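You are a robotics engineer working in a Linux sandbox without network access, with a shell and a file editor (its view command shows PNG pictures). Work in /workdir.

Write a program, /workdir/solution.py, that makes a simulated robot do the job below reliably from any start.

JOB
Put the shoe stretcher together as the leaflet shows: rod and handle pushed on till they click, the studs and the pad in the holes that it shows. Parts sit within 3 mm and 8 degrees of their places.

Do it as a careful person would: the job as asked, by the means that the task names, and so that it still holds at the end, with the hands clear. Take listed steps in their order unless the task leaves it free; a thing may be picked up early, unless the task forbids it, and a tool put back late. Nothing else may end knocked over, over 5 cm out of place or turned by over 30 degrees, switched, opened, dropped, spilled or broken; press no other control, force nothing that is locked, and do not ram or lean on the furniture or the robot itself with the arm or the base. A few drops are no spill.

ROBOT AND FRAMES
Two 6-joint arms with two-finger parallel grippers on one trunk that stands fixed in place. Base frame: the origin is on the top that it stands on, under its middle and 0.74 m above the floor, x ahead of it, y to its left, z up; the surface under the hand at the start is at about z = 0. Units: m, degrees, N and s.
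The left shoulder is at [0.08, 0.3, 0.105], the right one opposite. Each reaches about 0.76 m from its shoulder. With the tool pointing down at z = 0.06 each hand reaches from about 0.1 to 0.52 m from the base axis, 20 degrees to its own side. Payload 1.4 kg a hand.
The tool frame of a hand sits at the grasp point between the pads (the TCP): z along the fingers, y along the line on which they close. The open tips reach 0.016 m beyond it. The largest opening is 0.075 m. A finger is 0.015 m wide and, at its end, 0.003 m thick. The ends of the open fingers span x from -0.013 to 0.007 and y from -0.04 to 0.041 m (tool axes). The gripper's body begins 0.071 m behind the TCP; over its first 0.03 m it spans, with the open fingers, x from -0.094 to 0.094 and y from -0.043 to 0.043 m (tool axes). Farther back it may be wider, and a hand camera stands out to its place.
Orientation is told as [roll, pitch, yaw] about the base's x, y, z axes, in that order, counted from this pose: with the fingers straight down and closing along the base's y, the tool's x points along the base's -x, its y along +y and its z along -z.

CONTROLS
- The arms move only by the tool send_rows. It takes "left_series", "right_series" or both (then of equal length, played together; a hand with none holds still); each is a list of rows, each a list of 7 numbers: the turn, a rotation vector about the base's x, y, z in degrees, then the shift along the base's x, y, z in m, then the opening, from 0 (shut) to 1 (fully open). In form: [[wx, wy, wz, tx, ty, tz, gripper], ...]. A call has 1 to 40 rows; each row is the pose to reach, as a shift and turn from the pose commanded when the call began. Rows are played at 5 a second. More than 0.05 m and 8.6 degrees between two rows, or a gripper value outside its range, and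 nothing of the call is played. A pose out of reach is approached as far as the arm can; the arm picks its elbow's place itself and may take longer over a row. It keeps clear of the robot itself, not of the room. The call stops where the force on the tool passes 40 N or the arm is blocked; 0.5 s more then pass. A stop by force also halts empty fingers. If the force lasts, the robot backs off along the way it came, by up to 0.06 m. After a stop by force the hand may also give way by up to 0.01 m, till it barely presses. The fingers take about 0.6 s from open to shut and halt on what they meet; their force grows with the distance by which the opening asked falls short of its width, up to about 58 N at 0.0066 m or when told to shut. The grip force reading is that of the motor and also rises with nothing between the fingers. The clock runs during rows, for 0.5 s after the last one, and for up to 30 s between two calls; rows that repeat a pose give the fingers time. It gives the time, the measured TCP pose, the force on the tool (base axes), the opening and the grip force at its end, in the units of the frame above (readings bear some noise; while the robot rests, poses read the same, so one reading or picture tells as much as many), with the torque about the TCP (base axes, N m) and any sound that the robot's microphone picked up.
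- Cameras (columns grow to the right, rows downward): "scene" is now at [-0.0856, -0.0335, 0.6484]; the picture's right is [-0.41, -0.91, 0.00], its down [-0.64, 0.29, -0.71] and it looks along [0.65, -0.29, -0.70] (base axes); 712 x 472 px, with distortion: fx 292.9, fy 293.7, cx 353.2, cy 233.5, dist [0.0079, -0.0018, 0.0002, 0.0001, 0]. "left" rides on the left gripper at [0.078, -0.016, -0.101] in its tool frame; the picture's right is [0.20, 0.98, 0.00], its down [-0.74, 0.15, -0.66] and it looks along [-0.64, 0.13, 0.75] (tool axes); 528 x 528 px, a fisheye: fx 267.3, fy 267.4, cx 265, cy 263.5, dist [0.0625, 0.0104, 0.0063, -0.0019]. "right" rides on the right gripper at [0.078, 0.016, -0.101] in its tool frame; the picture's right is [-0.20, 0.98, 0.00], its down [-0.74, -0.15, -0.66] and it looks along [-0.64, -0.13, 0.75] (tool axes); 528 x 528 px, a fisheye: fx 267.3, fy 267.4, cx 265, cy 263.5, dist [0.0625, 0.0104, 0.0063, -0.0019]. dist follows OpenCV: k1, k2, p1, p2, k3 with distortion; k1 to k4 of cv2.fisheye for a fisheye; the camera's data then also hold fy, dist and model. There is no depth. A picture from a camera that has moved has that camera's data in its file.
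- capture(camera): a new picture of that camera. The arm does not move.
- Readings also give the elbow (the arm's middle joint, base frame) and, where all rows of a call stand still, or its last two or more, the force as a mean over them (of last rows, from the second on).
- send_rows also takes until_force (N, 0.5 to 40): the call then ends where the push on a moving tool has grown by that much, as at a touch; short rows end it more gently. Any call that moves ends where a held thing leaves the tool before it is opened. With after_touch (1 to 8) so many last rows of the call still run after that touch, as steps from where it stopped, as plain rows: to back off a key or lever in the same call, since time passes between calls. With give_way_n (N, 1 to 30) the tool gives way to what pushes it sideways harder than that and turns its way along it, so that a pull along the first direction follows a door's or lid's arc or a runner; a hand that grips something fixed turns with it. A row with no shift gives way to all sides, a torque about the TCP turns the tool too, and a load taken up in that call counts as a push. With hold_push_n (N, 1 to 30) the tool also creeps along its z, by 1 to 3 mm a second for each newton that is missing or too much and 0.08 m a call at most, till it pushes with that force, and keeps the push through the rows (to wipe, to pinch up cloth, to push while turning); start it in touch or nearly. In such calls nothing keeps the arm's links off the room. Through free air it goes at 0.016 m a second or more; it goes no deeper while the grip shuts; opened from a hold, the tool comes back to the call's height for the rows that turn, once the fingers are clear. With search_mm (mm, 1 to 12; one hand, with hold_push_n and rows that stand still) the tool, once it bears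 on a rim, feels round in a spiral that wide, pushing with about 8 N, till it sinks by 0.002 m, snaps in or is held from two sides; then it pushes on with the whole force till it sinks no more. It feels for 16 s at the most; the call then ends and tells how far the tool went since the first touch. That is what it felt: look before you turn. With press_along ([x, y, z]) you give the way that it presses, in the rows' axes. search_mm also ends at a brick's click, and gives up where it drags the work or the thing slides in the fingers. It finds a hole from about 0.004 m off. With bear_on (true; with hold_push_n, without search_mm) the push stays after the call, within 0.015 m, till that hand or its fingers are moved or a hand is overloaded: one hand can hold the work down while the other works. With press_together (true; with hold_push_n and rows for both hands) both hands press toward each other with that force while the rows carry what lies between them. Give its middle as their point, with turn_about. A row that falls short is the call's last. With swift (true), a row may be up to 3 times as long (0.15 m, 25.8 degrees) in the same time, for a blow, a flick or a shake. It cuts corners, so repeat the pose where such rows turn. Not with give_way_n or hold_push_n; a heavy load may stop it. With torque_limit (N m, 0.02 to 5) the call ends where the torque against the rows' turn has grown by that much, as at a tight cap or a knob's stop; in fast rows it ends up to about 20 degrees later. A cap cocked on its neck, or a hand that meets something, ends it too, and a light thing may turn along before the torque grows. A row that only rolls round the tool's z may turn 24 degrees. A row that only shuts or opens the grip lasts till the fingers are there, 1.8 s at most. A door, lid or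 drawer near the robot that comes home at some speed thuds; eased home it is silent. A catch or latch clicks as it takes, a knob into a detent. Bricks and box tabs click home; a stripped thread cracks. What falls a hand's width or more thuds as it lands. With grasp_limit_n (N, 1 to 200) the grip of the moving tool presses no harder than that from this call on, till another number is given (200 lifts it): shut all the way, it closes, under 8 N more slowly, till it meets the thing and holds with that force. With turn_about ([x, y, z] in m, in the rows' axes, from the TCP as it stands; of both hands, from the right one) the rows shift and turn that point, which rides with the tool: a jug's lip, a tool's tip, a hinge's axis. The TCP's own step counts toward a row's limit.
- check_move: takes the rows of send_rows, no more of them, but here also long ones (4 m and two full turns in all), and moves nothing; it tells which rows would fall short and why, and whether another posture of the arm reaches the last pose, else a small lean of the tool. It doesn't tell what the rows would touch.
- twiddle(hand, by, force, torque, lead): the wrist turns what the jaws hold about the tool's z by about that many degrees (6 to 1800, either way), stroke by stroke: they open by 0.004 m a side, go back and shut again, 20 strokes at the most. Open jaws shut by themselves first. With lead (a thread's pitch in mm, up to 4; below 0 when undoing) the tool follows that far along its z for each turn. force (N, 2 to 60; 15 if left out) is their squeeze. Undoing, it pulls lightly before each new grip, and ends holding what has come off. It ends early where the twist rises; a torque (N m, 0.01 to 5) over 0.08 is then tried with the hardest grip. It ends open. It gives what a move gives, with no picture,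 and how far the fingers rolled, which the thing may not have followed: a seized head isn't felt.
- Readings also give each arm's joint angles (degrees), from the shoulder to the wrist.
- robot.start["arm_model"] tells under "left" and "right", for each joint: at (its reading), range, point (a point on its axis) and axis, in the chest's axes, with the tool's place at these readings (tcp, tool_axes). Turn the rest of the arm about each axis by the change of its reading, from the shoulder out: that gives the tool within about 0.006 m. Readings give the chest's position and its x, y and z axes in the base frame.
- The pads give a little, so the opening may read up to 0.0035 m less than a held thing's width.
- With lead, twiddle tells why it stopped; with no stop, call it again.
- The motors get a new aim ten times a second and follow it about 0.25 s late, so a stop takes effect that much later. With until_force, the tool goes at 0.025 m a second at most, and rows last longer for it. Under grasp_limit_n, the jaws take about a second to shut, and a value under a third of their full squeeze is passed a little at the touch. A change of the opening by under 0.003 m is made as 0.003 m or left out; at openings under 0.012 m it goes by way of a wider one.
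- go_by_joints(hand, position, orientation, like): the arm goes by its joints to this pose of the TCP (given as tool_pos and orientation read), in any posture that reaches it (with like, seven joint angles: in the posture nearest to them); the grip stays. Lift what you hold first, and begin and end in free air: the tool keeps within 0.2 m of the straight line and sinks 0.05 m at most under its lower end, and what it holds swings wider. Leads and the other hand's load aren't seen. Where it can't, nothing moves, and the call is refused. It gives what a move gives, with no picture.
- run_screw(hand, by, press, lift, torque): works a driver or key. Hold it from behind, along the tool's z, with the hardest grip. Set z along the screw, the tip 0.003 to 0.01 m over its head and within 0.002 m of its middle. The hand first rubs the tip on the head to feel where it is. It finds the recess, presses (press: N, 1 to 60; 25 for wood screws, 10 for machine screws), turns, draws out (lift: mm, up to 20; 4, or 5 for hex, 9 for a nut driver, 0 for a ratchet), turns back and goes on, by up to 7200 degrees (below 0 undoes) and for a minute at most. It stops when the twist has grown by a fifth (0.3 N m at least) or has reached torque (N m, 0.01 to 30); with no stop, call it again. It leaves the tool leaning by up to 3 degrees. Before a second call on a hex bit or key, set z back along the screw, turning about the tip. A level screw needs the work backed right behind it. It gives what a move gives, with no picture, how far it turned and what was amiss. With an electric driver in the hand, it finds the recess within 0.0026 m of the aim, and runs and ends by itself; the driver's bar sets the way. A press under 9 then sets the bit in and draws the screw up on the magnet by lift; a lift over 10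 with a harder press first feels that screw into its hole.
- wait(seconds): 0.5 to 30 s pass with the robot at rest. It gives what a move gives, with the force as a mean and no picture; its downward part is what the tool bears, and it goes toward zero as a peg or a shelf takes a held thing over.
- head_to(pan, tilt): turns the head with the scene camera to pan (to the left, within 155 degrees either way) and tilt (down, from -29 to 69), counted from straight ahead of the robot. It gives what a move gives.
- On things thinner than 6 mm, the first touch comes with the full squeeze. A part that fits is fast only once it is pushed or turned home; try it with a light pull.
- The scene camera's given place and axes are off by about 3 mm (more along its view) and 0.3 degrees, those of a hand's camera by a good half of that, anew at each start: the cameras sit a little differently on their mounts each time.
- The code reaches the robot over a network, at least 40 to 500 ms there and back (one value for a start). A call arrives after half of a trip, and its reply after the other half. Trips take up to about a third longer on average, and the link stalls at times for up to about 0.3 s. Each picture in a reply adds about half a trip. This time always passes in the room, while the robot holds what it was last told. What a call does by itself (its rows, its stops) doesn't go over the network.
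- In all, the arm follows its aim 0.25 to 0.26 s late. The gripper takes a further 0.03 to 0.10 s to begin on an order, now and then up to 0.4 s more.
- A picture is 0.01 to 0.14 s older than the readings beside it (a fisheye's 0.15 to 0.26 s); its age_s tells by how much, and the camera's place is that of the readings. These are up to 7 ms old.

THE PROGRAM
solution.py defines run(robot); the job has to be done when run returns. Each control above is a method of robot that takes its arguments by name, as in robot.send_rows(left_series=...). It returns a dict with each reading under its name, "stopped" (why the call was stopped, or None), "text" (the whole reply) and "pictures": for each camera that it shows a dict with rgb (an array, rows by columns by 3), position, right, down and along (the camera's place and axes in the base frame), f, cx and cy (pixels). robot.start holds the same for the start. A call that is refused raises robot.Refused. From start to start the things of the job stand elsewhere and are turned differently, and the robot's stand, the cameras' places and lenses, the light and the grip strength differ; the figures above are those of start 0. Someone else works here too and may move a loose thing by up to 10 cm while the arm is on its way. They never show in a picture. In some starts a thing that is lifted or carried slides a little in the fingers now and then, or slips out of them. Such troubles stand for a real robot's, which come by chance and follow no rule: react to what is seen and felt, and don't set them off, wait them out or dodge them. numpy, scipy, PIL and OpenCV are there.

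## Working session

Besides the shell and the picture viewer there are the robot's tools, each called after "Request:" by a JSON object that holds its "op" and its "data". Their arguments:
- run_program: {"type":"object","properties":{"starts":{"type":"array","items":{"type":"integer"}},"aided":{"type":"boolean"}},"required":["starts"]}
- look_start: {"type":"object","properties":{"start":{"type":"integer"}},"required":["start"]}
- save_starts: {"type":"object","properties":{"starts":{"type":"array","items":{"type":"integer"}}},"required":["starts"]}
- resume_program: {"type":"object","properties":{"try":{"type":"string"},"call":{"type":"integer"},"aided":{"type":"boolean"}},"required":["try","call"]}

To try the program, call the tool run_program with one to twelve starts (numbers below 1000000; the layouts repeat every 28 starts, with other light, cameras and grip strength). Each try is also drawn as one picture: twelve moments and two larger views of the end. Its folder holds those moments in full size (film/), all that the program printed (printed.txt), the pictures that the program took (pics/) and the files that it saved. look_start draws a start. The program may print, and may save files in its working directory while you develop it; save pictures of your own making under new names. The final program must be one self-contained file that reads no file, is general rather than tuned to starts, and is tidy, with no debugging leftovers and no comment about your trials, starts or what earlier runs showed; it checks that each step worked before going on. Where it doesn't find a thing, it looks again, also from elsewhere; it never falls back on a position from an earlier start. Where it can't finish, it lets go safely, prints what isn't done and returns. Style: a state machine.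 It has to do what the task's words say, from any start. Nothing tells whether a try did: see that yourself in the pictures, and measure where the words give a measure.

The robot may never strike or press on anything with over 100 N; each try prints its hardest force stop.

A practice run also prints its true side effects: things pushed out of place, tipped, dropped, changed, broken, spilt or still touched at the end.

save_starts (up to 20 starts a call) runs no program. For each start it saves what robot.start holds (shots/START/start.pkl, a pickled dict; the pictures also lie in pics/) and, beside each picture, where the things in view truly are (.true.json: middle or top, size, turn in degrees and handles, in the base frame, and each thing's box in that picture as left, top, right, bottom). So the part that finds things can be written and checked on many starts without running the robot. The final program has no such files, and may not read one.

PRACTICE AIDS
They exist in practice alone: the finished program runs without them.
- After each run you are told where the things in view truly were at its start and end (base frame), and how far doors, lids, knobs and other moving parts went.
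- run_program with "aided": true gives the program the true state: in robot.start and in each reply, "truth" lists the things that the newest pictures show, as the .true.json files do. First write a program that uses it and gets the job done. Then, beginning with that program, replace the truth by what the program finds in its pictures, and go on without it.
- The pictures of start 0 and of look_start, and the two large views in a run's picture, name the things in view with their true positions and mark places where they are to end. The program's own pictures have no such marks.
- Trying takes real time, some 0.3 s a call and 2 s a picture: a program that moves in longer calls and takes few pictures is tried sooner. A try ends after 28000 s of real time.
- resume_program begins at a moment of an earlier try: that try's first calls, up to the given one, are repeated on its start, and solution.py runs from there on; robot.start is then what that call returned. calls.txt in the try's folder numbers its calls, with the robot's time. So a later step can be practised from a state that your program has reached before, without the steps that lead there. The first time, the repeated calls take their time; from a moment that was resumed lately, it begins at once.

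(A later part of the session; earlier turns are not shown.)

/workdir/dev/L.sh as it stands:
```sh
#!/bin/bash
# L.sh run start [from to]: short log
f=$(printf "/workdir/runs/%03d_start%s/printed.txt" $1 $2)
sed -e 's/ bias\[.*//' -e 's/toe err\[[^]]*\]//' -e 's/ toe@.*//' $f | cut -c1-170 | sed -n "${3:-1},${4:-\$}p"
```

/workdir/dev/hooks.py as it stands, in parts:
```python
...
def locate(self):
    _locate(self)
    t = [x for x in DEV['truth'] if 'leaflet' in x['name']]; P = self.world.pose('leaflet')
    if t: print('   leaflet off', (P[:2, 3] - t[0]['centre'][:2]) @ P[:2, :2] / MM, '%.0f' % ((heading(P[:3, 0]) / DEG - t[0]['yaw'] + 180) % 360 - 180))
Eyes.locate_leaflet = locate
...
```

```bash
cd /workdir && for d in runs/03[15]_* runs/029_* runs/030_*; do [ -f $d/printed.txt ] && echo $d $(grep 'leaflet off' $d/printed.txt | sed 's/leaflet off//' | tr -s ' ' | tr '\n' '|'); done 2>/dev/null | cut -c1-200 | head -30; sed -n 1,292p src/d_motion.py
```

```text
runs/031_start592 [ 1.2 10. ] 0| [-0.2 9.1] -2| [9.6 8.9] 0| [9.6 8.8] 0|
runs/031_start595 [-29.9 -12.1] -7| [3. 6.3] -1| [4.4 5.6] -1| [12.2 4.5] -1|
runs/031_start597 [-0.6 0.8] -0| [0.6 0.4] -0|
runs/031_start600 [ 2.3 26.5] -4| [20.3 6.2] 0| [20. 0.6] 0| [20. 0.5] 0|
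runs/031_start602 [20. 1.] 1| [13.3 3.1] -1| [12.1 4.1] -1| [20.3 2.5] 1|
runs/031_start608 [-46.9 2.4] 2| [ 3.3 -1. ] 0| [4.2 0. ] 0| [4.2 0. ] 0|
runs/031_start613 [-71.4 0.9] 1| [9.7 2. ] -1| [42.5 1.6] 1| [18.4 1.7] 1|
runs/031_start615 [3.8 5.1] 1| [3.5 5.9] 1| [34.6 2.9] 1| [18.6 2.3] 1|
runs/035_start28009 [3.7 3. ] -0| [3.7 2.4] -0|
runs/035_start31857 [ 33.2 467.7] -180| [105.2 467.7] -180| [228.1 242.6] -173|
runs/035_start35675 [4.3 6.7] -0| [4.5 1.8] -0| [ 3.4 -0.7] -0| [ 3.3 -0.5] -0|
runs/035_start39515 [-12. -8.6] -3| [14.2 4.2] -1| [15.6 -1.1] -1| [7.8 0. ] -1|
runs/035_start43348 [19.1 -0.5] 2| [ 2.4 -0.4] 0| [2.9 1.1] -2| [ 3.1 -4.1] -0|
runs/035_start47207 [11.7 -1.4] 1| [2.2 4.7] -1| [2.1 1.1] 1| [2.1 1.3] 1|
runs/035_start51042 [1.3 6.7] -1| [3.5 6.4] -1|
runs/035_start54869 [-1.5 9. ] 0| [-0.5 1.6] 0| [-0.7 0.3] -2| [-0.6 0.2] -2|
runs/029_start1009 [10.7 0.6] -1| [11.2 -0.4] -1| [ 9.4 -0.3] -0|
runs/029_start2047 [0.2 5.3] -0| [ 1.2 -0.4] -0| [ 1. -2.5] -0| [ 0.9 -2.3] -0|
runs/029_start300 [-42.7 4. ] 2| [-0.6 4.9] 2| [7.9 1. ] 0| [7.9 1. ] 0|
runs/029_start333 [-56.8 0.7] 1| [16.9 2.1] 1| [17.8 2.3] 1| [17.8 2.2] 1|
runs/029_start363 [-64.5 7.4] 1| [-7.8 9.6] 3| [31.1 6.3] 1| [15.2 5.8] 1|
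runs/029_start376 [-22.3 7.5] -14| [19.5 6.6] 0| [19. 0.9] 0| [19.1 1.1] 0|
runs/029_start406 [13.6 2. ] 1| [7.3 3.7] 1| [6.8 4.6] 1| [7. 4.6] 1|
runs/029_start511 [-16.2 -4.3] -19| [24.5 1.7] -1| [17.4 -2.1] -1| [17.5 -2.2] -1|
runs/030_start3


# ---------------------------------------------------------------- moving

OTHER = {"left": "right", "right": "left"}
JOINT_MARGIN = 2 * DEG
ROW_LENGTH, ROW_TURN = 0.035, 6.5 * DEG
TRAVEL_GAP = 0.025
WRIST_OUT = 0.09  # nearer to the first joint's axis, the tool's pose hardly tells that joint's angle
MOST_LEAN = 29 * DEG  # an arm whose joint lies farther off its aim stops as blocked
MOST_BIAS = np.array([1.5, 2, 2, 4, 4, 4]) * DEG  # a joint that rests farther off is held back by something
# A joint sticks anywhere near its aim. Shaking the aim, ever less, leaves the joint in the middle.
SHAKE = np.array([0.6, 1.5, -1.3, 1.2, 1.2, 1.2]) * DEG
FADING = [1, -0.9, 0.8, -0.7, 0.6, -0.52, 0.44, -0.36, 0.28, -0.2, 0.1, 0, 0]


class Trouble(Exception):
    """A step did not go as planned."""


class Crowding(Trouble):
    """The robot keeps its arms from coming any nearer to each other."""


class Obstacles:
    """All that an arm and its load must not touch. berth: how many times wider a gap to the other arm has to be."""

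    def __init__(self, world, side, ignore=(), extra=(), berth=1):
        self.world, self.side = world, side
        self.load = [(solid, world.relative(name, side)) for name in world.load(side) if name not in ignore
                     for solid in SHAPES[name] if solid.opaque]
        solids = [(None, solid, np.eye(4)) for solid in (TABLE, *STAND)] + [(None, *entry) for entry in extra]
        solids += [(name, solid, pose) for name, solid, pose in world.placed_solids()
                   if solid.opaque and name not in (*ignore, side + " arm") and world.root(name) != side]
        self.planes = [solid.planes @ inverse(pose) - [0, 0, 0, solid.margin] for _, solid, pose in solids]
        self.probes = [carry(pose, solid.probes) for _, solid, pose in solids]
        self.margins = [solid.margin for _, solid, _ in solids]
        self.weights = np.array([1 / berth if name in (OTHER[side], OTHER[side] + " arm") else 1 for name, _, _ in solids])
        self.all_planes = np.vstack(self.planes)
        self.firsts = np.cumsum([0] + [len(planes) for planes in self.planes[:-1]])

    def solids_gap(self, solids, enough):
        """The least distance of the placed solids from the obstacles, or `enough`."""
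        centres = np.array([[*carry(pose, solid.centre), 1] for solid, pose in solids])
        least = np.maximum.reduceat(centres @ self.all_planes.T, self.firsts, axis=1)
        least -= np.array([[solid.radius + solid.margin] for solid, _ in solids])
        result = enough
        for i, j in zip(*np.nonzero(least * self.weights < enough)):
            solid, pose = solids[i]
            planes = self.planes[j] @ pose
            gap = (solid.probes @ planes[:, :3].T + planes[:, 3]).max(1).min() - solid.margin
            if (gap - solid.radius) * self.weights[j] < result:
                inner = solid.clearance(carry(inverse(pose), self.probes[j])).min()
                result = min(result, min(gap, inner - solid.margin - self.margins[j]) * self.weights[j])
        return result

    def gap(self, q, opening, enough=TRAVEL_GAP):
        """The least distance of the arm, its hand and its load from anything, or `enough`."""
        hand, limbs = self.world.hand_at(self.side, q), arm_solids(self.world.true_chain(self.side, q))
        solids = [(solid, hand @ pose) for solid, pose in hand_solids(self.side, opening) + self.load]
        points = np.vstack([carry(pose, solid.corners) for solid, pose in solids])
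        own = min(solid.clearance(carry(inverse(pose), points)).min() for solid, pose in limbs[:2])
        return min(own + 0.01, self.solids_gap(solids + limbs[2:], enough))


def wrist_out(side, q):
    chain = Chain(side, q)
    return np.cross(chain.points[4] - chain.points[0], chain.axes[1])[2]


def is_sound(side, q):
    """Whether a posture is one to plan with."""
    return joint_room(q).min() >= JOINT_MARGIN and wrist_out(side, q) >= WRIST_OUT


def dense(side, corners, length=ROW_LENGTH, angle=ROW_TURN):
    """Joint angles along straight lines from corner to corner, in short steps; without the first corner."""
    path = []
    for start, end in zip(corners, corners[1:]):
        tools = [Chain(side, q).tool for q in np.linspace(start, end, 7)]
        steps = max(max(np.linalg.norm(step[3:]) / length, np.linalg.norm(step[:3]) / angle)
                    for step in map(step_between, tools, tools[1:]))
        path += list(np.linspace(start, end, 2 + int(6 * steps))[1:])
    return path


def find_route(obstacles, start, goal, opening, room, dice):
    """Corners of a way that leaves all things `room`, less only near its ends; or None."""
    side = obstacles.side
    ends = [(Chain(side, q).tool[:3, 3], obstacles.gap(q, opening) - 1.5 * MM) for q in (start, goal)]
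    least_out = min(WRIST_OUT, *(wrist_out(side, q) - 2 * MM for q in (start, goal)))

    def is_free(corners):
        path = dense(side, corners, 0.015, 5 * DEG)[:-1]
        for i in sorted(range(len(path)), key=lambda i: i % 5):
            ways = [(np.linalg.norm(Chain(side, path[i]).tool[:3, 3] - end), gap) for end, gap in ends]
            need = min(room, *(0.2 * way + (gap if way < 0.03 else max(gap, -4 * MM)) for way, gap in ways))
            if wrist_out(side, path[i]) < least_out or obstacles.gap(path[i], opening, need) < need:
                return False
        return True

    def raised(q, angle):
        return q - angle * np.eye(6)[1]

    if is_free([start, goal]):
        return [start, goal]
    for first, last in ((3, 3), (6, 6), (12, 12), (0, 15), (15, 0), (22, 22)):
        corners = [start, raised(start, first * DEG), raised(goal, last * DEG), goal]
        if is_free(corners):
            return corners
    reached = [[start]], [[goal]]
    for attempt in range(300):
        near, far = reached[attempt % 2], reached[1 - attempt % 2]
        way = near[dice.integers(len(near))]
        corner = way[-1] + dice.normal(0, 18 * DEG, 6) * dice.uniform(0.2, 1.3)
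        corner += dice.uniform(0, 0.4) * (far[0][0] - way[-1])
        if is_sound(side, corner) and obstacles.gap(corner, opening) >= room and is_free([way[-1], corner]):
            near.append(way + [corner])
            for rest in sorted(far, key=lambda other: len(other) + np.abs(other[-1] - corner).sum())[:2]:
                if is_free([corner, rest[-1]]):
                    corners = near[-1] + rest[::-1]
                    return corners[::-1] if attempt % 2 else corners
    return None


def lean_for(world, side, q, force, point):
    """By how much an arm that stays at q has to be aimed past it to exert `force` at `point`."""
    return world.true_chain(side, q).torques(force, point) / STIFFNESS


def bearable(q, lean):
    return np.abs(lean).max() <= MOST_LEAN and joint_room(q + lean).min() > 0


def arms_gap(commands):
    """The least distance of the arms at a pair of commands: the robot keeps them apart where they are aimed."""
    chains = {side: Chain(side, commands[side]) for side in SIDES}
    limbs = {side: arm_solids(chains[side])[1:] for side in SIDES}
    gaps = []
    for side, chain in chains.items():
        solids = [(solid, chain.tool @ pose) for solid, pose in hand_solids(side, 0.03)] + limbs[side]
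        points = np.vstack([carry(pose, solid.probes) for solid, pose in solids])
        gaps += [limb.clearance(carry(inverse(pose), points)).min() for limb, pose in limbs[OTHER[side]]]
    return min(gaps)


class Rig:
    """The robot's controls, in terms of the world model.

    An arm's command is the sum of three sets of joint angles. aim: where it is to rest. bias: what
    makes up for its sag. lean: what makes it exert a force. width: that of a hand's load.
    """

    def __init__(self, robot):
        self.robot, self.world = robot, World(robot.start)
        self.aim, self.command = dict(self.world.joints), dict(self.world.joints)
        self.bias = {side: np.zeros(6) for side in SIDES}
        self.lean = {side: np.zeros(6) for side in SIDES}
        self.asked_opening = {side: MAX_OPENING for side in SIDES}
        self.width = {side: 0.0 for side in SIDES}
        self.shakes = {side: 0 for side in SIDES}
        self.clicks = 0
        self.dice = np.random.default_rng(0)

    def call(self, control, **arguments):
        try:
            reply = getattr(self.robot, control)(**arguments)
        except self.robot.Refused as refusal:
            raise Trouble(f"{control} was refused: {refusal}") from None
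        if "left_tool_pos" in reply:
            self.world.take_readings(reply)
        self.clicks += any(word in str(reply.get("heard")) for word in ("snap", "click"))
        return reply

    def dropper(self):
        """The hand whose fingers have shut on nothing since they took hold, or None."""
        return next((side for side in SIDES if self.width[side] and self.world.opening[side] < self.width[side] - 4.5 * MM), None)

    def rows(self, side, commands):
        start = Chain(side, self.command[side]).tool
        grip = float(np.clip(self.asked_opening[side] / MAX_OPENING, 0, 1))
        steps = [step_between(start, Chain(side, q).tool) for q in commands]
        return [[*map(float, step[:3] / DEG), *map(float, step[3:]), grip] for step in steps]

    def send(self, commands):
        """Sends equally many joint commands to both arms, in as many calls as it takes."""
        lead = max(len(dense(side, [self.command[side], commands[side][0]])) for side in SIDES)
        commands = {side: [*np.linspace(self.command[side], way[0], lead + 1)[1:], *way[1:]] for side, way in commands.items()}
        count = 40 if max(np.ptp(way, axis=0).max() for way in commands.values()) < 50 * DEG else 22
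        reply = self.call("send_rows", **{side + "_series": self.rows(side, commands[side][:count]) for side in SIDES})
        stopped, short = reply["stopped"], re.findall(r"(\w+) hand out of reach.*?row (\d+).*?short by ([\d.]+) m", reply["text"])
        before, self.command = self.command, {side: commands[side][:count][-1] for side in SIDES}
        if short:
            self.fall_short({side: [before[side], *commands[side]] for side in SIDES}, short)
        if stopped:
            self.command = dict(self.world.joints)
        # A fork that the toe block leaves also counts as a grip that is lost; that is no reason to stop.
        if short or self.dropper() or (stopped and "left the tool" not in stopped):
            for side in SIDES:
                leaning = self.lean[side].any() and not stopped
                self.lean[side] = (self.command[side] - self.bias[side] - self.aim[side]) * leaning
                self.aim[side] = self.command[side] - self.bias[side] - self.lean[side]
            if "other arm" in reply["text"]:
                raise Crowding("the arms are in each other's way")
            raise Trouble(stopped or ("a pose is out of reach" if short else "a part has left the fingers"))
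        if stopped:
            count = int(re.search(r"row (\d+)", stopped).group(1)) - 1
        if count < len(commands["left"]):
            self.send({side: way[count:] for side, way in commands.items()})

    def fall_short(self, commands, reports):
        """Takes back the commands to where a call ended that did not reach a row. reports: (side, row, metres)."""
        row = min(int(report[1]) for report in reports)
        self.command = {side: commands[side][row] for side in SIDES}
        for side, _, metres in reports:
            start, end = commands[side][row - 1:row + 1]
            length = np.linalg.norm((Chain(side, end).tool - Chain(side, start).tool)[:3, 3])
            self.command[side] = end + (start - end) * min(float(metres) / max(length, MM), 1)

    def play(self, side, path):
        """Takes an arm's aim through a path of joint angles."""
        paths = {side: path, OTHER[side]: [self.aim[OTHER[side]]] * len(path)}
        self.aim[side] = path[-1]
        self.send({arm: [q + self.bias[arm] + self.lean[arm] for q in paths[arm]] for arm in SIDES})

    def set_opening(self, side, opening):
        self.asked_opening[side], self.width[side] = opening, 0.0
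        self.play(side, [self.aim[side]] * 5)

    def exert(self, leans, aims=()):
        """Changes the arms' leans, and with them their aims, little by little."""
        self.lean.update(leans)
        self.aim.update(aims)
        goals = {side: self.aim[side] + self.bias[side] + self.lean[side] for side in SIDES}
        count = 2 + int(max(np.abs(goals[side] - self.command[side]).max() for side in SIDES) / (2 * DEG))
        self.send({side: [*np.linspace(self.command[side], goal, count)[1:], goal] for side, goal in goals.items()})

    def relax(self, sides=SIDES):
        leaning = [side for side in sides if self.lean[side].any()]
        if leaning:
            self.exert({side: np.zeros(6) for side in leaning})
        for side in leaning:
            self.world.loosen_arm(side, 0.3)

    def joints_for(self, side, *tools):
        """The joint angles for the first of some poses that is within reach."""
        for tool in tools:
            q = self.world.joints_for(side, tool)
            if joint_room(q).min() >= (JOINT_MARGIN / 2 if tool is tools[-1] else JOINT_MARGIN):
                return q
        raise Trouble(f"the {side} hand can't reach its goal")

    def travel(self, side, goal):
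        """Goes round all things to the joint angles `goal`."""
        world = self.world
        opening = world.opening[side] if self.width[side] else max(world.opening[side], self.asked_opening[side])
        for room, berth in ((TRAVEL_GAP, 2), (TRAVEL_GAP / 2, 3.5), (TRAVEL_GAP / 2, 2), (TRAVEL_GAP / 5, 4), (TRAVEL_GAP / 5, 1)):
            corners = find_route(Obstacles(world, side, berth=berth), world.joints[side], goal, opening, room, self.dice)
            if corners:
                self.shakes[side] = 0
                return self.play(side, dense(side, [self.aim[side]] + corners[1:], room + 0.01) + [goal] * 3)
        raise Trouble(f"no free way for the {side} hand")

    def line(self, side, tools, step):
        """The path along which the hand goes straight from its aim to one pose after the other."""
        path = []
        for start, end in zip([self.world.hand_at(side, self.aim[side]), *tools], tools):
            way = step_between(start, end)
            count = 1 + int(max(np.linalg.norm(way[:3]) / (4 * DEG), np.linalg.norm(way[3:]) / step))
            path += [self.joints_for(side, nudged(start, way * (i + 1) / count)) for i in range(count)]
        return path

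    def move(self, side, *tools, step=0.012):
        path = self.line(side, tools, step)
        self.play(side, path + path[-1:] * 2)

    def settle(self, side, tool, strength=1.0):
        """Goes straight to a pose in free air, shakes the joints into place and learns their bias."""
        path = self.line(side, [tool], 0.012)
        self.shakes[side] = 1 if len(path) > 3 else self.shakes[side] + 1
        self.play(side, path + [path[-1] + k * strength * SHAKE for k in FADING])
        change = (self.aim[side] - self.world.joints[side]) * max(1 / self.shakes[side], 0.33)
        bias = np.clip(self.bias[side] + change, -MOST_BIAS, MOST_BIAS)
        self.aim[side], self.bias[side] = self.aim[side] + self.bias[side] - bias, bias

    def glide(self, side, *tools, step=1.5 * MM, strength=0.8):
        """Goes slowly straight through poses; the shaking keeps the joints from sticking and parts from jamming."""
        path = self.line(side, tools, step)
        shaken = [q + (-1) ** (len(path) - i) * strength * SHAKE for i, q in enumerate(path)]
        self.play(side, shaken + [path[-1] + k * strength * SHAKE for k in FADING[2:]])

    def capture(self, camera):
```

```bash
cd /workdir && dev/L.sh 35 39515 55 110 | cut -c1-220
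```

```text
LINE_UP rod [call 73, 230 s, clock 203]
  look 25 [75] r rod 0.93/151 | rod err[4.6 -2.9 -1. ]  off[38.5 -5.2 15.4] tilt[-0.2 0.4]
   exert l 3deg [-4.4  3.3 -4. ] F [ 0.6 -0.2  9.3]
  look 26 [78] r toe 0.70/71 rod 0.92/150 | rod err[4.8 -3.4 -0.8]  off[31.8 -3.4 -3.4] tilt[0.1 -0.3]
  look 27 [80] r toe 0.67/67 rod 0.86/151 | rod err[4.4 -2.7 -1. ]  off[27.3 1.5 2.7] tilt[-0.1 0.2]
  look 28 [82] r toe 0.70/71 rod 0.87/149 | rod err[5. -3.1 -0.6]  off[25.5 0.7 0.4] tilt[0.3 -0. ]
ENGAGE rod [call 82, 281 s, clock 228]
  look 29 [84] r rod 0.92/108 | rod err[4.1 -3.1 -0.8]  off[10.4 -0.3 -1.7] tilt[-0.3 -0.1]
SEAT rod [call 84, 300 s, clock 235]
  look 30 [86] r rod 0.97/78 | rod err[4.5 -2.8 -0.4]  off[4.4 0. -2.7] tilt[0.2 0.3]
   exert r 5deg [-7.5 -0.1  0.2] F [ 6.2  1.6 -0.2] l 2deg [1.2 0.5 0.4] F [-2.5 -0.2  8.3]
   exert r 7deg [-1.3 -0.  -0.1] F [ 6.2  0.4 -0.8] l 2deg [ 0. -0. -0.] F [-2.5  2.9  9.4]
   exert r 9deg [-0.9  0.2  0. ] F [11.1  1.9  0. ] l 2deg [-0.   0.1 -0.1] F [-2.7  1.3  9.7]
   exert r 11deg [-1.7  0.2  0. ] F [12.6  2.8 -0.4] l 2deg [-0.1  0.1  0. ] F [-4.9  1.2 12.1]
   exert r 13deg [-1.  -0.1  0. ] F [11.3  0.7 -1.3] l 3deg [-0.2  0.1 -0.2] F [-5.8  2.3 13.1]
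   exert r 14deg [-1.   0.  -0.2] F [15.3  1.4  1.1] l 3deg [ 0.  0. -0.] F [-5.9  1.7 15.1]
   [93] send_rows !! right hand out of reach, approached as far as the arm can: row 1 (row 1: the arm would meet the other arm; short by 0.005 m and 1.0 degrees)
   [94] send_rows !! stopped in row 9 (left hand): the held thing left the tool; the commanded pose is now the measured one
   exert l 0deg [-0.8 -1.9  0.7] F [-1.   1.6 -0.7] r 0deg [10.5  0.3  0.8] F [-2.5 -2.6 -1.5]
  look 31 [96] r rod 0.94/78 | rod err[5.8 -3.3 -1.2]  off[2.5 -0.4 -1.2] tilt[1. -0.8]
LET_GO rod [call 96, 364 s, clock 256]
CHECK rod [call 98, 376 s, clock 262]
  look 32 [99] r rod 0.97/118 | rod err[5.5 -4. 1.9]  off[1.5 -0. -0. ] tilt[-0.1 -0. ]
  TROUBLE the rod has not gone home
RECOVER rod [call 99, 378 s, clock 262]
CHOOSE rod [call 99, 378 s, clock 262]
PLAN rod [call 99, 378 s, clock 262]
   plan cost 3.3
      right c 1.2 g 0.0 [80.  0.  0.] tilt 18 q [44 39 71 52  0 54] at [-90.6  39.4] yaw -2
      right c 1.2 g 0.0 [80.  0.  0.] tilt 18 q [44 39 71 52  0 54] at [-90.6  39.4] yaw -2
MAKE_ROOM rod [call 99, 380 s, clock 262]
TAKE rod [call 99, 380 s, clock 262]
  look 33 [102] r rod 0.93/120 | rod err[5.3 -3.8 1.9]  off[1.5 -0. -0. ] tilt[-0.1 -0. ]
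  look 34 [104] r rod 0.93/129 | rod err[5.1 -3.8 1.9]  off[1.5 -0. -0. ] tilt[-0.1 -0.1]
  look 35 [106] r rod 0.92/78 | rod err[5.1 -3.7 1.8]  off[1.5 -0. -0. ] tilt[-0.2 -0.1]
  look 36 [108] r rod 0.90/80 | rod err[5. -3.6 1.7]  off[1.5 -0. -0.1] tilt[-0.2 -0.2]
   closed 6.6 for 8.0
SEAT rod [call 109, 438 s, clock 288]
   exert l 3deg [-0.5  1.5 -1.2] F [-0.3  2.6 10.5]
   exert r 5deg [-4.6 -0.3 -0.6] F [ 4.2 -1.9 -0.1] l 2deg [ 0.5 -0.1  0.4] F [-2.1  1.   9.1]
   exert r 7deg [-1.3 -0.4 -0.1] F [ 7.4 -0.1  1.3] l 2deg [0.3 0.4 0. ] F [-2.4  1.2  8.7]
   exert r 9deg [-1.   0.1 -0.2] F [ 7.5 -1.3  0.3] l 2deg [ 0.1  0.  -0. ] F [-3.1  1.8 10.6]
   exert r 11deg [-1.2 -0.   0. ] F [10.  -0.8 -0.2] l 2deg [-0.3  0.1 -0.3] F [-4.2 -1.4 11. ]
   exert r 13deg [-1.5 -0.1  0. ] F [13.8  2.2  1.2] l 3deg [-0.1  0.1 -0.1] F [-5.4  0.2 14.3]
   exert r 14deg [-1.3 -0.2 -0.4] F [12.2 -1.8  0.5] l 3deg [-0.2 -0.   0.1] F [-4.3  0.4 14. ]
   [117] send_rows !! right hand out of reach, approached as far as the arm can: row 1 (row 1: the arm would meet the other arm; short by 0.003 m and 1.0 degrees)
   exert l 0deg [-1.  -2.   0.6] F [-0.6  1.  -1.3] r 0deg [10.1  0.4  0.4] F [-3.9 -3.9 -0. ]
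  look 37 [119] r rod 0.97/79 | rod err[4.2 -3.2 1.5]  off[1. -0.2 1. ] tilt[-0. -1.2]
LET_GO rod [call 119, 480 s, clock 302]
   [120] send_rows !! stopped in row 1 (left hand): the held thing left the tool; the commanded pose is now the measured one
CHECK rod [call 122, 495 s, clock 309]
  look 38 [123] r rod 0.96/113 | rod err[5.6 -3.5 1.9]  off[1.5 -0.1 -0. ] tilt[-0.1 -0. ]
  TROUBLE the rod has not gone home
RECOVER rod [call 123, 498 s, clock 309]
CHOOSE rod [call 123, 498 s, clock 309]
PLAN rod [call 123, 498 s, clock 309]
```

```bash
cd /workdir && for s in 39515 28009 43348 51042; do echo "== $s"; awk '/CHOOSE (stud1|spacer)|PLAN (stud1|spacer)/{exit} {print}' runs/035_start$s/printed.txt | grep -E '^      (left|right) c|!!|TROUBLE|heard|snap|click|exert [lr] [0-9]+deg.* [lr] [0-9]+deg' | grep -v 'held thing' | awk '/exert/{ if ($3=="0deg") next; last=$0; next} {if(last){print last; last=""} print}' | uniq | cut -c1-170; done
```

```text
== 39515
   tips z 0.0031 0.0025   exert l 0deg [ 3.4  5.3 -0.2] F [ 1.6  0.6 -0.1] r 0deg [ 1.7 -6.3 -0.8] F [ 2.1  0.7 -0.3]
      right c 0.0 g 0.0 [80.  0.  0.] tilt 10 q [35 29 86 58  8 42] at [-85.  -99.3] yaw -0
      right c 1.2 g 0.0 [80.  0.  0.] tilt 18 q [44 41 68 53 -1 53] at [-88.1  40.1] yaw 0
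   exert r 14deg [-1.   0.  -0.2] F [15.3  1.4  1.1] l 3deg [ 0.  0. -0.] F [-5.9  1.7 15.1]
   [93] send_rows !! right hand out of reach, approached as far as the arm can: row 1 (row 1: the arm would meet the other arm; short by 0.005 m and 1.0 degrees)
  TROUBLE the rod has not gone home
      right c 1.2 g 0.0 [80.  0.  0.] tilt 18 q [44 39 71 52  0 54] at [-90.6  39.4] yaw -2
   exert r 14deg [-1.3 -0.2 -0.4] F [12.2 -1.8  0.5] l 3deg [-0.2 -0.   0.1] F [-4.3  0.4 14. ]
   [117] send_rows !! right hand out of reach, approached as far as the arm can: row 1 (row 1: the arm would meet the other arm; short by 0.003 m and 1.0 degrees)
  TROUBLE the rod has not gone home
      right c 1.2 g 0.0 [80.  0.  0.] tilt 18 q [44 39 71 52  0 54] at [-91.4  39.1] yaw -1
   exert r 14deg [-1.1 -0.3  0. ] F [13.   0.9 -0.7] l 3deg [0.1 0.2 0. ] F [-6.  -0.4 15.2]
   [141] send_rows !! stopped in row 2 (left hand): the arm was blocked (hand on something outside); the commanded pose is now the measured one
  TROUBLE the rod has not gone home
      right c 1.2 g 0.0 [80.  0.  0.] tilt 18 q [44 39 71 52 -1 54] at [-92.   38.7] yaw -1
   exert r 14deg [-0.9  0.1 -0.3] F [11.3 -3.5  0.8] l 3deg [-0.  0.  0.] F [-5.5 -1.3 16.5]
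   [165] send_rows !! right hand out of reach, approached as far as the arm can: row 1 (row 1: the arm would meet the other arm; short by 0.006 m and 1.0 degrees)
  TROUBLE the rod has not gone home
      right c 0.4 g 0.3 [65.  0.  0.] tilt 18 q [46 36 76 50  0 56] at [-93.   38.3] yaw -2
   exert r 10deg [-1.   0.1 -0.2] F [10.1 -0.2  0.6] l 2deg [-0.   0.1 -0. ] F [-4.4 -0.6 11.5]
   [187] send_rows !! right hand out of reach, approached as far as the arm can: row 1 (row 1: the arm would meet the other arm; short by 0.004 m and 1.0 degrees)
  TROUBLE the rod has not gone home
      right c 0.4 g 0.3 [65.  0.  0.] tilt 18 q [46 36 77 50  0 57] at [-94.3  37.7] yaw -2
   exert r 10deg [-1.  -0.2 -0.1] F [11.2  2.4  0.5] l 2deg [0.1 0.  0. ] F [-4.3 -0.6 14.5]
   [211] send_rows !! right hand out of reach, approached as far as the arm can: row 1 (row 1: the arm would meet the other arm; short by 0.004 m and 1.0 degrees)
  TROUBLE the rod has not gone home
      right c 1.3 g 0.6 [50.  0.  0.] tilt 31 q [ 38  38  80  46 -27  49] at [-95.2  36.6] yaw -3
   exert r 17deg [-2.4 -0.  -0.2] F [18.5  1.  -0.3] l 3deg [-1.3 -0.1 -1. ] F [-8.7 -0.5 18.8]
   [237] send_rows !! heard: snap
== 28009
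      right c 0.1 g 0.3 [65.  0.  0.] tilt 20 q [-12   9 114  41   9  34] at [-85.8 -98.9] yaw -0
      right c 1.0 g 0.3 [65.  0.  0.] tilt 20 q [ 5 29 87 52 14 50] at [-88.4  40.1] yaw -0
   exert r 11deg [-1.3 -0.2  0.4] F [10.5  2.4 -1.4] l 5deg [-0.4  0.2 -0.3] F [-4.4 -0.8 13.1]
   [57] send_rows !! stopped in row 1 (left hand): the arm was blocked (hand on something outside); the commanded pose is now the measured one
  TROUBLE the rod has not gone home
      right c 0.9 g 0.0 [80.  0.  0.] tilt 20 q [ 3 29 86 52 14 52] at [-92.7  39.8] yaw -2
   exert r 11deg [-1.1 -0.2 -0.4] F [ 9.2 -1.6  0.5] l 5deg [-0.2  0.2 -0.2] F [-4.   0.3 12.8]
   [78] send_rows !! right hand out of reach, approached as far as the arm can: row 1 (row 1: the arm would meet the other arm; short by 0.005 m and 1.0 degrees)
  TROUBLE the rod has not gone home
      right c 0.9 g 0.0 [80.  0.  0.] tilt 20 q [ 3 29 86 52 14 52] at [-94.8  38.9] yaw -2
   exert r 13deg [-0.8 -0.1  0. ] F [13.2  1.2  0.7] l 5deg [-0.1 -0.1 -0.3] F [-5.3 -0.5 14.8]
   [101] send_rows !! right hand out of reach, approached as far as the arm can: row 1 (row 1: the arm would meet the other arm; short by 0.011 m and 2.0 degrees)
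  TROUBLE the rod has not gone home
      right c 0.9 g 0.0 [80.  0.  0.] tilt 20 q [ 4 29 86 52 14 52] at [-94.6  39.9] yaw -1
   exert r 13deg [-1.6 -0.7 -0.1] F [11.4  1.  -0.5] l 5deg [-0.4  0.1 -0.1] F [-2.9 -0.1 16. ]
   [124] send_rows !! stopped in row 1 (left hand): the arm was blocked (hand on something outside); the commanded pose is now the measured one
  TROUBLE the rod has not gone home
      right c 1.9 g 0.3 [65.  0.  0.] tilt 15 q [ -6  31  86  54 -13  46] at [-94.1  38.9] yaw -2
   exert r 17deg [-0.9  0.  -0.1] F [13.3 -0.5  1.2] l 6deg [-0.1 -0.2 -0.3] F [-4.9 -0.3 18.3]
   [148] send_rows !! heard: snap
== 43348
   tips z 0.0028 0.0028   exert l 0deg [ 2.3  6.  -0.5] F [ 0.8  1.4 -0.9] r 0deg [ 0.4 -7.3 -0.8] F [ 0.7 -1.1  0.3]
      right c 0.0 g 0.0 [80.  0.  0.] tilt 10 q [37 33 79 58  7 34] at [-85.8 -99.5] yaw -0
      right c 2.7 g 0.0 [80.  0.  0.] tilt 46 q [ 39  31  99   9 -26  49] at [-88.5  40.2] yaw 0
   exert r 13deg [-5.6  0.7  0.1] F [12.4  2.7  0.1] l 3deg [-4.2 -0.7 -0.1] F [-9.   1.1 19.1]
   [105] send_rows !! right hand out of reach, approached as far as the arm can: row 1 (row 1: the arm would meet the other arm; short by 0.006 m and 1.0 degrees)
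  TROUBLE the rod has not gone home
      right c 2.1 g 0.0 [80.  0.  0.] tilt 31 q [ 42  33  86  29 -13  48] at [-90.6  38.3] yaw -2
   exert r 13deg [-1.   0.1  0.1] F [10.3 -1.7 -0.6] l 3deg [ 0. -0.  0.] F [-5.3  0.3 13.7]
   [132] send_rows !! right hand out of reach, approached as far as the arm can: row 1 (row 1: the arm would meet the other arm; short by 0.005 m and 1.0 degrees)
  TROUBLE the rod has not gone home
      right c 2.3 g 0.6 [50.  0.  0.] tilt 31 q [ 40  44  69  51 -28  42] at [-91.4  38.5] yaw -3
   exert r 11deg [-1.   0.4  0.4] F [11.6  1.6  1. ] l 2deg [-0.   0.1 -0.1] F [-6.2 -0.8 12.6]
   [155] send_rows !! stopped in row 2 (left hand): the arm was blocked (hand on something outside); the commanded pose is now the measured one
  TROUBLE the rod has not gone home
      right c 2.4 g 0.6 [50.  0.  0.] tilt 31 q [ 41  46  67  52 -28  40] at [-91.2  40. ] yaw -1
   exert r 11deg [-0.9  0.1  0.3] F [11.9  2.3  1.3] l 2deg [ 0. -0.  0.] F [-5.4  2.5 13. ]
   [177] send_rows !! stopped in row 2 (left hand): the arm was blocked (hand on something outside); the commanded pose is now the measured one
  TROUBLE the rod has not gone home
      right c 2.1 g 0.0 [80.  0.  0.] tilt 31 q [ 43  33  86  29 -13  49] at [-92.2  40.5] yaw -2
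   exert r 13deg [-1.2  0.6  0. ] F [11.8  0.4  1.9] l 3deg [ 0.1  0.1 -0.1] F [-6.5  0.1 15.4]
   [200] send_rows !! stopped in row 2 (left hand): the arm was blocked (hand on something outside); the commanded pose is now the measured one
  TROUBLE the rod has not gone home
      left c 3.7 g 0.6 [50.  0.  0.] tilt 30 q [-19  21 104  45  29 -22] at [-95.6  42.8] yaw -1
   exert l 22deg [-2.3  0.4  0. ] F [14.7  0.2 -0.1] r 5deg [-1.3  0.1  0.1] F [-8.1 -2.  15.7]
   [246] send_rows !! heard: snap
== 51042
      right c 0.1 g 0.0 [80.  0.  0.] tilt 20 q [-13   8 115  42  11  30] at [-85.7 -98.9] yaw -0
      right c 0.9 g 0.0 [80.  0.  0.] tilt 20 q [ 4 28 88 53 16 46] at [-88.3  40.3] yaw 0
   exert r 9deg [-0.9  0.3 -0.2] F [ 8.8 -0.9 -1.2] l 4deg [ 0.  -0.  -0.2] F [-5.7  0.6 10.6]
   [61] send_rows !! right hand out of reach, approached as far as the arm can: row 1 (row 1: the arm would meet the other arm; short by 0.008 m and 2.0 degrees)
  TROUBLE the rod has not gone home
      right c 0.9 g 0.0 [80.  0.  0.] tilt 20 q [ 4 27 89 53 16 48] at [-92.4  39. ] yaw -1
   exert r 11deg [-0.8 -0.2 -0. ] F [10.4  0.5  0.4] l 5deg [-0.1 -0.  -0.2] F [-5.  -0.4 12.7]
   [85] send_rows !! stopped in row 1 (left hand): the arm was blocked (hand on something outside); the commanded pose is now the measured one
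  TROUBLE the rod has not gone home
      right c 0.3 g 1.5 [100.   0.   0.] tilt 30 q [ 6 24 95 43 24 47] at [-91.9  38.7] yaw -1
   exert r 14deg [-1.3 -0.5 -0.8] F [14.6  0.7  0.5] l 6deg [-0.3  0.2 -0.1] F [-4.8 -0.7 17.4]
   [109] send_rows !! stopped in row 1 (left hand): the arm was blocked (hand on something outside); the commanded pose is now the measured one
  TROUBLE the rod has not gone home
      right c 0.9 g 0.0 [80.  0.  0.] tilt 20 q [ 4 27 89 53 16 48] at [-91.8  38.6] yaw -1
   exert r 9deg [-0.8  0.3 -0.1] F [9.  1.6 3.6] l 4deg [ 0.1  0.2 -0.2] F [-4.7  0.5 13.1]
   [130] send_rows !! left hand out of reach, approached as far as the arm can: row 1 (row 1: the arm would meet the other arm; short by 0.005 m and 1.0 degrees)
  TROUBLE the rod has not gone home
      right c 1.9 g 0.0 [80.  0.  0.] tilt 15 q [ -6  31  86  55 -11  40] at [-93.7  38.9] yaw -1
   exert r 23deg [-1.  -0.5 -0.2] F [17.4 -2.4 -0.6] l 7deg [-0.3 -0.  -0.2] F [-8.5 -0.1 20.1]
   [159] send_rows !! heard: snap
```

```bash
cd /workdir && cat src/e_plan.py
```

```text
# ---------------------------------------------------------------- planning

HOVER = 0.06  # the hand comes straight along its fingers from this far off
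LIFT = 0.025
SHORT = 4 * MM  # the fingers need room beside a stud until it is this near its seat
FORK_OPENING = 0.056
LEAST_GAP = 0.5 * MM
CAMERA_ROOM = 0.012  # a part that slips in the fingers takes the camera far off its planned way
BERTH = 0.035  # the robot lets its arms come about so near to each other
REGRIP_COST = 3.0
SQUEEZE = 24
RACK_WAY, HOOK_PLAY = 0.03, 8 * MM
HAND_CORNERS = box((0.09, -0.09), (-0.03, 0.03), (-0.07,))
STAGES = [(0.13, 0.03), (0.13, 0.1), (0.19, 0.02), (0.19, 0.07), (0.25, 0.05), (0.19, 0.115), (0.07, 0.11), (0.0, 0.11)]


def backed_off(tool, distance):
    return tool @ shift(0, 0, -distance)


def raised(tool, height):
    return shift(0, 0, height) @ tool


def awkwardness(world, side, tools):
    """The cost of tool poses: for a leaning hand, joints near their limits and a stretched elbow."""
    room = joint_room(world.rough_joints(side, tools))
    cost = (np.maximum(1 - room / (12 * DEG), 0) ** 2).sum(-1) + 2 * np.maximum(1 - room[..., 2] / (45 * DEG), 0)
    cost += (np.arccos(np.clip(-tools[..., 2, 2], -1, 1)) / (55 * DEG)) ** 2 + (tools[..., 2, 1] / 0.5) ** 2
    lowest = tools[..., 2, 3] + (tools[..., 2, :3] @ HAND_CORNERS.T).min(-1)
    return np.where((room.min(-1) > JOINT_MARGIN) & (lowest > -0.01), cost, np.inf)


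def tightness(obstacles, tools, opening, room=4 * MM):
    """The cost of the least gaps that the hand, and above all its camera, leave in any of the poses."""
    gap = room
    for tool in tools:
        q = obstacles.world.joints_for(obstacles.side, tool)
        gap = obstacles.gap(q, opening, gap) if is_sound(obstacles.side, q) else 0
        if gap < LEAST_GAP:
            return math.inf
    cameras = [(CAMERA_BLOCK, tool @ HAND_CAMERA[obstacles.side]) for tool in tools]
    return 0.5 * (1 - gap / room) + 1.5 * (1 - obstacles.solids_gap(cameras, CAMERA_ROOM) / CAMERA_ROOM)


def cheapest(costs, extra_cost):
    """The (cost, index) that is least once extra_cost(index), which is slow and never below 0, is added."""
    best = (math.inf, None)
    for index in np.argsort(costs):
        if costs[index] >= best[0]:
            break
        best = min(best, (costs[index] + extra_cost(index), index), key=lambda entry: entry[0])
    return best


def likeness(grip, other):
    """1 for grips from the same direction, fading to 0 for others."""
    return math.exp(-(np.linalg.norm(turn_between(grip.tool, other.tool)) / (20 * DEG)) ** 2)


def holding_lean(world, side, q, push):
    """The fork's lean against a push. The mat's friction takes most of it, which keeps the arms' aims apart."""
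    force = 0.35 * push * world.pose("toe")[:3, 0] - np.clip(6 + 0.7 * push, 10, 25) * EZ
    return lean_for(world, side, q, force, carry(world.hand_at(side, q), TIP_LENGTH * EZ))


def plan_fork(world, side):
    """The tool's pose in the toe block's frame at which the fingers stand like a fork before its nose."""
    toe, obstacles = world.pose("toe"), Obstacles(world, side, (*world.load(side), OTHER[side], OTHER[side] + " arm"))
    options = list(itertools.product(np.arange(-65, 66, 5) * DEG, (0, 1)))
    forks = np.array([shift(-0.139, 0, TIP_HALF_WIDTH * math.sin(abs(pitch)) - 0.020) @ turn(pitch * EY) @ FINGERS_DOWN
                      @ turn(flip * math.pi * EZ) @ shift(0, 0, -TIP_LENGTH) for pitch, flip in options])
    tools = np.stack([toe @ forks, backed_off(toe @ forks, HOVER)], axis=1)
    costs = awkwardness(world, side, tools).max(1) + [((pitch + 45 * DEG) / (22 * DEG)) ** 2 + flip for pitch, flip in options]

    def extra_cost(index):
        q = world.joints_for(side, tools[index, 0])
        return tightness(obstacles, tools[index], MAX_OPENING) + 3 * (not bearable(q, holding_lean(world, side, q, 30)))

    index = cheapest(costs, extra_cost)[1]
    return None if index is None else forks[index]


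def plan_view(world, side, point, shunned=()):
    """(cost, joint angles) for a good look at a point, from elsewhere than the `shunned` camera places."""
    outward = heading(point - SHOULDER[side])
    options = list(itertools.product(np.arange(-60, 61, 20) * DEG, np.arange(0, 61, 15) * DEG, (0.12, 0.17, 0.24, 0.32)))
    tools = np.array([backed_off(shift(point) @ turn((outward + yaw) * EZ) @ turn(-pitch * EY) @ FINGERS_DOWN, distance)
                      for yaw, pitch, distance in options])
    eyes = (tools @ world.hand_camera(side))[:, :3, 3]
    costs = awkwardness(world, side, tools) + [0.3 * yaw ** 2 + 8 * distance for yaw, _, distance in options]
    costs += 3 * np.maximum(0.4 - (eyes - point)[:, 2] / np.linalg.norm(eyes - point, axis=1), 0)
    for place in shunned:
        costs += 3 * (np.linalg.norm(eyes - place, axis=1) < 0.08)
    obstacles = Obstacles(world, side, berth=2)
    blinds = [entry for entry in world.placed_solids() if entry[0] in ("leaflet", OTHER[side], OTHER[side] + " arm")]

    def extra_cost(index):
        q = world.joints_for(side, tools[index])
        free = is_sound(side, q) and obstacles.gap(q, MAX_OPENING, 0.035) >= 0.035
        return 0 if free and not world.hidden(point[None], eyes[index], blinds)[0] else math.inf

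    cost, index = cheapest(costs, extra_cost)
    return cost, None if index is None else world.joints_for(side, tools[index])


def room_to_draw(world):
    """How far the board can be slid along its length toward the robot."""
    obstacles = Obstacles(world, "left", [*world.family("board"), "right", "right arm"])
    board = [(SHAPES["board"][1], raised(world.pose("board"), 4 * MM) @ shift(-way, 0, 0)) for way in np.arange(0, 0.1, 0.005)]
    return 0.005 * max(len(list(itertools.takewhile(lambda entry: obstacles.solids_gap([entry], 3 * MM) >= 3 * MM, board))) - 1, 0)


def plan_hook(world):
    """(side, tool pose in the rack's frame) that has a hand's shut fingers just behind the rod's nearer cradle."""
    rack, obstacles = world.pose("rack"), {side: Obstacles(world, side) for side in SIDES}
    options = [(side, shift(-0.043 + HOOK_PLAY + TIP_HALF_WIDTH, -0.0093, 0.013) @ turn(pitch * EY) @ FINGERS_DOWN
                @ shift(0, 0, -TIP_LENGTH)) for side in SIDES for pitch in np.arange(-10, 21, 10) * DEG]
    tools = [rack @ np.array([tool, shift(-RACK_WAY - HOOK_PLAY, 0, HOVER) @ tool]) for _, tool in options]
    costs = np.array([awkwardness(world, side, ends).max() for (side, _), ends in zip(options, tools)])
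    index = cheapest(costs, lambda index: tightness(obstacles[options[index][0]], tools[index], 0))[1]
    return None if index is None else options[index]


def squeezing_force(board, side, squeeze, push):
    return push * board[:3, 0] + squeeze * board[:3, 1] * (1 if side == "right" else -1)


def plan_squeeze(world, distance):
    """For each hand the pose, in the board's frame, at which its shut fingers touch the board's long edge."""
    board, ways = world.pose("board"), (0, distance / 2, distance)
    options = list(itertools.product(np.arange(-0.26, 0.1, 0.02), np.arange(-40, 41, 10) * DEG))
    poses = {side: np.array([shift(x, sign * (BOARD_WIDTH / 2 + 4 * MM), TIP_HALF_WIDTH * math.sin(abs(pitch)) - 0.0075)
                             @ turn(pitch * EY) @ FINGERS_DOWN @ shift(0, 0, -TIP_LENGTH) for x, pitch in options])
             for side, sign in zip(SIDES, (1, -1))}
    tools = {side: np.stack([board @ shift(way, 0, 0) @ poses[side] for way in ways], axis=1) for side in SIDES}
    costs = sum(awkwardness(world, side, tools[side]).max(1) for side in SIDES) + [3 * abs(x) for x, _ in options]
    obstacles = {side: Obstacles(world, side, ["board", OTHER[side], OTHER[side] + " arm"]) for side in SIDES}

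    def extra_cost(index):
        cost = 0
        for side in SIDES:
            ends = tools[side][index]
            cost += tightness(obstacles[side], [raised(tool, height) for tool in ends for height in (0.004, HOVER)], 0)
            for tool in ends:
                q, force = world.joints_for(side, tool), squeezing_force(board, side, SQUEEZE, 10 * np.sign(distance))
                cost += 2 * (not bearable(q, lean_for(world, side, q, force, carry(tool, TIP_LENGTH * EZ))))
        return cost

    index = cheapest(costs, extra_cost)[1]
    return None if index is None else {side: poses[side][index] for side in SIDES}


class Leg:
    """One carry of a part: the hand, the grip, the twin that is gripped, and where the part goes.

    goal: its pose on the mat in the board's frame or, if it `mounts`, its twin at the seat.
    fork: where the other hand has to stand meanwhile, or None.
    """

    def __init__(self, side, grip, twin, goal, mounts, fork):
        self.side, self.grip, self.twin, self.goal, self.mounts, self.fork = side, grip, twin, goal, mounts, fork


class Table:
    """The costs of holding a part in each of some poses, by each hand and grip.

    They begin as lower bounds; the slow check for room is made only where it matters.
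    """

    def __init__(self, world, poses, holds, sweep, extra_cost):
        self.poses, self.holds, self.sweep, self.extra_cost = np.array(poses), holds, sweep, extra_cost
        grips = np.array([grip.tool for _, grip in holds])
        self.costs = np.full((len(poses), len(holds)), np.inf)
        self.checked = np.zeros(self.costs.shape, bool)
        for side in SIDES:
            own = np.array([hand == side for hand, _ in holds])
            for row, pose in zip(self.costs, self.poses):
                row[own] = np.max([awkwardness(world, side, tools) for tools in sweep(pose @ grips[own])], axis=0)

    def check(self, place, hold):
        """Makes a cost exact; tells whether it was so already."""
        if self.checked[place, hold]:
            return True
        side, grip = self.holds[hold]
        self.costs[place, hold] += self.extra_cost(side, grip, self.sweep(self.poses[place] @ grip.tool))
        self.checked[place, hold] = True
        return False


class Planner:
    """Finds the cheapest way of a part to its seat, with stops on the mat to take it anew if need be.

    held: the (side, grip) that has the part already. failed: the (side, grip) that are to be avoided.
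    """

    def __init__(self, world, name, engaged=False, held=None, failed=()):
        self.world, self.name, self.part = world, name, PARTS[name]
        self.forks = {side: plan_fork(world, OTHER[side]) if self.part.on_rod else None for side in SIDES}
        self.obstacles = {side: Obstacles(world, side, (name, OTHER[side], OTHER[side] + " arm"), self.holder_solids(side))
                          for side in SIDES}
        self.seat = world.pose("toe") @ self.part.seat
        self.holds = list(itertools.product(SIDES, self.part.grips)) + [held] * (held is not None)
        self.efforts = np.array([grip.cost + sum(likeness(grip, other) for hand, other in failed if hand == side)
                                 for side, grip in self.holds])
        self.mount = Table(world, [self.seat @ twin for twin in self.part.twins], self.holds, self.mount_sweep, self.mount_cost)
        self.mount.costs[:, [not grip.mounts or (self.part.on_rod and self.forks[side] is None)
                             for side, grip in self.holds]] = np.inf
        self.pick = self.mount if engaged else self.top_table([world.pose(name) @ twin for twin in self.part.twins], True)
        if held:
            self.pick.costs[:], self.pick.checked[:] = np.inf, True
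            self.pick.costs[0, -1] = 0
        self.stage = None

    def holder_solids(self, side):
        if self.forks[side] is None:
            return []
        tool = self.world.pose("toe") @ self.forks[side]
        chain = self.world.true_chain(OTHER[side], self.world.joints_for(OTHER[side], tool))
        return [(solid, tool @ pose) for solid, pose in hand_solids(OTHER[side], FORK_OPENING)] + arm_solids(chain)

    def top_table(self, poses, given=False):
        """Where the part's pose or the grip is given and can't be chosen, the fingertips may have to touch the mat."""
        def extra_cost(side, grip, tools):
            cost = tightness(self.obstacles[side], tools, grip.opening(0.016))
            if math.isinf(cost) and (given or grip not in self.part.grips):
                height = 3 * MM if given else 6 * MM
                return 2 + tightness(self.obstacles[side], [raised(tool, height) for tool in tools], grip.opening(0.016))
            return cost

        return Table(self.world, poses, self.holds, lambda tool: [tool, raised(tool, LIFT), backed_off(tool, HOVER)], extra_cost)

    def mount_sweep(self, tool):
        axis = self.seat[:3, 0]
        return [shift(axis * SHORT * (not self.part.on_rod)) @ tool, shift(axis * (self.part.entry + 0.012)) @ tool,
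                backed_off(tool, 0.04)]

    def mount_cost(self, side, grip, tools):
        """Besides room, a mount needs reach to spare and a posture in which most of the part's push can be given."""
        world, other = self.world, OTHER[side]
        cost = tightness(self.obstacles[side], tools, grip.opening(0.008))
        if math.isinf(cost):
            return cost
        postures = [world.joints_for(side, tool) for tool in tools]
        q, lean = postures[0], lean_for(world, side, postures[0], -self.seat[:3, 0], self.seat[:3, 3])
        fork = world.joints_for(other, world.pose("toe") @ self.forks[side]) if self.part.on_rod else None

        def can_push(share):
            force = share * self.part.push
            if not (self.part.clicks and bearable(q, force * lean)):
                return bearable(q, force * lean)
            return arms_gap({side: q + force * lean, other: fork + holding_lean(world, other, fork, force)}) > 0

        share = max(itertools.takewhile(can_push, (0.25, 0.5, 0.7, 0.8, 0.9, 1)), default=0)
        cost += 8 * (1 - share)
        cost += 1.5 * (not is_sound(side, world.joints_for(side, raised(shift(0.01 * self.seat[:3, 0]) @ tools[1], 0.015))))
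        if self.part.on_rod:
            cost += 4 * max(BERTH + 0.01 - min(arms_gap({side: q, other: fork}) for q in postures), 0) / 0.01
        return cost if share > 0.5 else math.inf

    def stages(self, rests):
        """The Table of the poses on the mat in which the part has room."""
        poses = [self.world.pose("board") @ shift(*place, 0) @ turn(yaw * DEG * EZ) @ rest
                 for place in STAGES for yaw in range(0, 360, 15) for rest in rests]
        gaps = [self.obstacles["left"].solids_gap(part_solids(self.name, raised(pose, 7 * MM)), 6 * MM) for pose in poses]
        return self.top_table([pose for pose, gap in zip(poses, gaps) if gap >= 6 * MM])

    def chain(self, stops):
        """The cheapest way with so many stops, by the present costs: (cost, [(table, place, hold), ...])."""
        onward = [self.mount.costs.min(0) + self.efforts]
        for _ in range(stops):
            resting = (self.stage.costs + onward[-1]).min(1, keepdims=True) + REGRIP_COST
            onward.append((self.stage.costs + resting).min(0) + self.efforts)
        totals = self.pick.costs + onward.pop()
        place, hold = np.unravel_index(totals.argmin(), totals.shape)
        entries = [(self.pick, place, hold)]
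        while onward:
            leaving = self.stage.costs + onward.pop()
            place = (self.stage.costs[:, hold] + leaving.min(1)).argmin()
            entries += [(self.stage, place, hold), (self.stage, place, leaving[place].argmin())]
            hold = entries[-1][2]
        return totals.min(), entries + [(self.mount, self.mount.costs[:, hold].argmin(), hold)]

    def first_leg(self):
        """The first Leg of the cheapest way, or None."""
        self.cost, self.entries = math.inf, None
        for stops in range(1 if self.pick is self.mount else 4):
            if self.cost < (stops + 0.5) * REGRIP_COST:
                break
            if stops == 1:
                self.stage = self.stages(self.part.rests[:1 if is_usual(self.name, self.world.pose(self.name)) else None])
            while True:
                cost, entries = self.chain(stops)
                if cost >= self.cost:
                    break
                if all([table.check(place, hold) for table, place, hold in entries]):
                    self.cost, self.entries = cost, entries
        if self.entries is None:
            return None
        (_, twin, hold), (table, place, _) = self.entries[:2]
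        mounts = table is self.mount
        goal = self.part.twins[place] if mounts else inverse(self.world.pose("board")) @ table.poses[place]
        side, grip = self.holds[hold]
        return Leg(side, grip, self.part.twins[twin], goal, mounts, self.forks[side] if mounts else None)

    def last_leg(self):
        """The Leg that sets a held part down on the mat with the side up that is up now, or None."""
        table = self.stages([lying(self.name, shift(-self.world.pose(self.name)[:3, 3]) @ self.world.pose(self.name))])
        while np.isfinite(table.costs[:, -1].min()):
            place = table.costs[:, -1].argmin()
            if table.check(place, -1):
                return Leg(*self.holds[-1], np.eye(4), inverse(self.world.pose("board")) @ table.poses[place], False, None)
        return None
```

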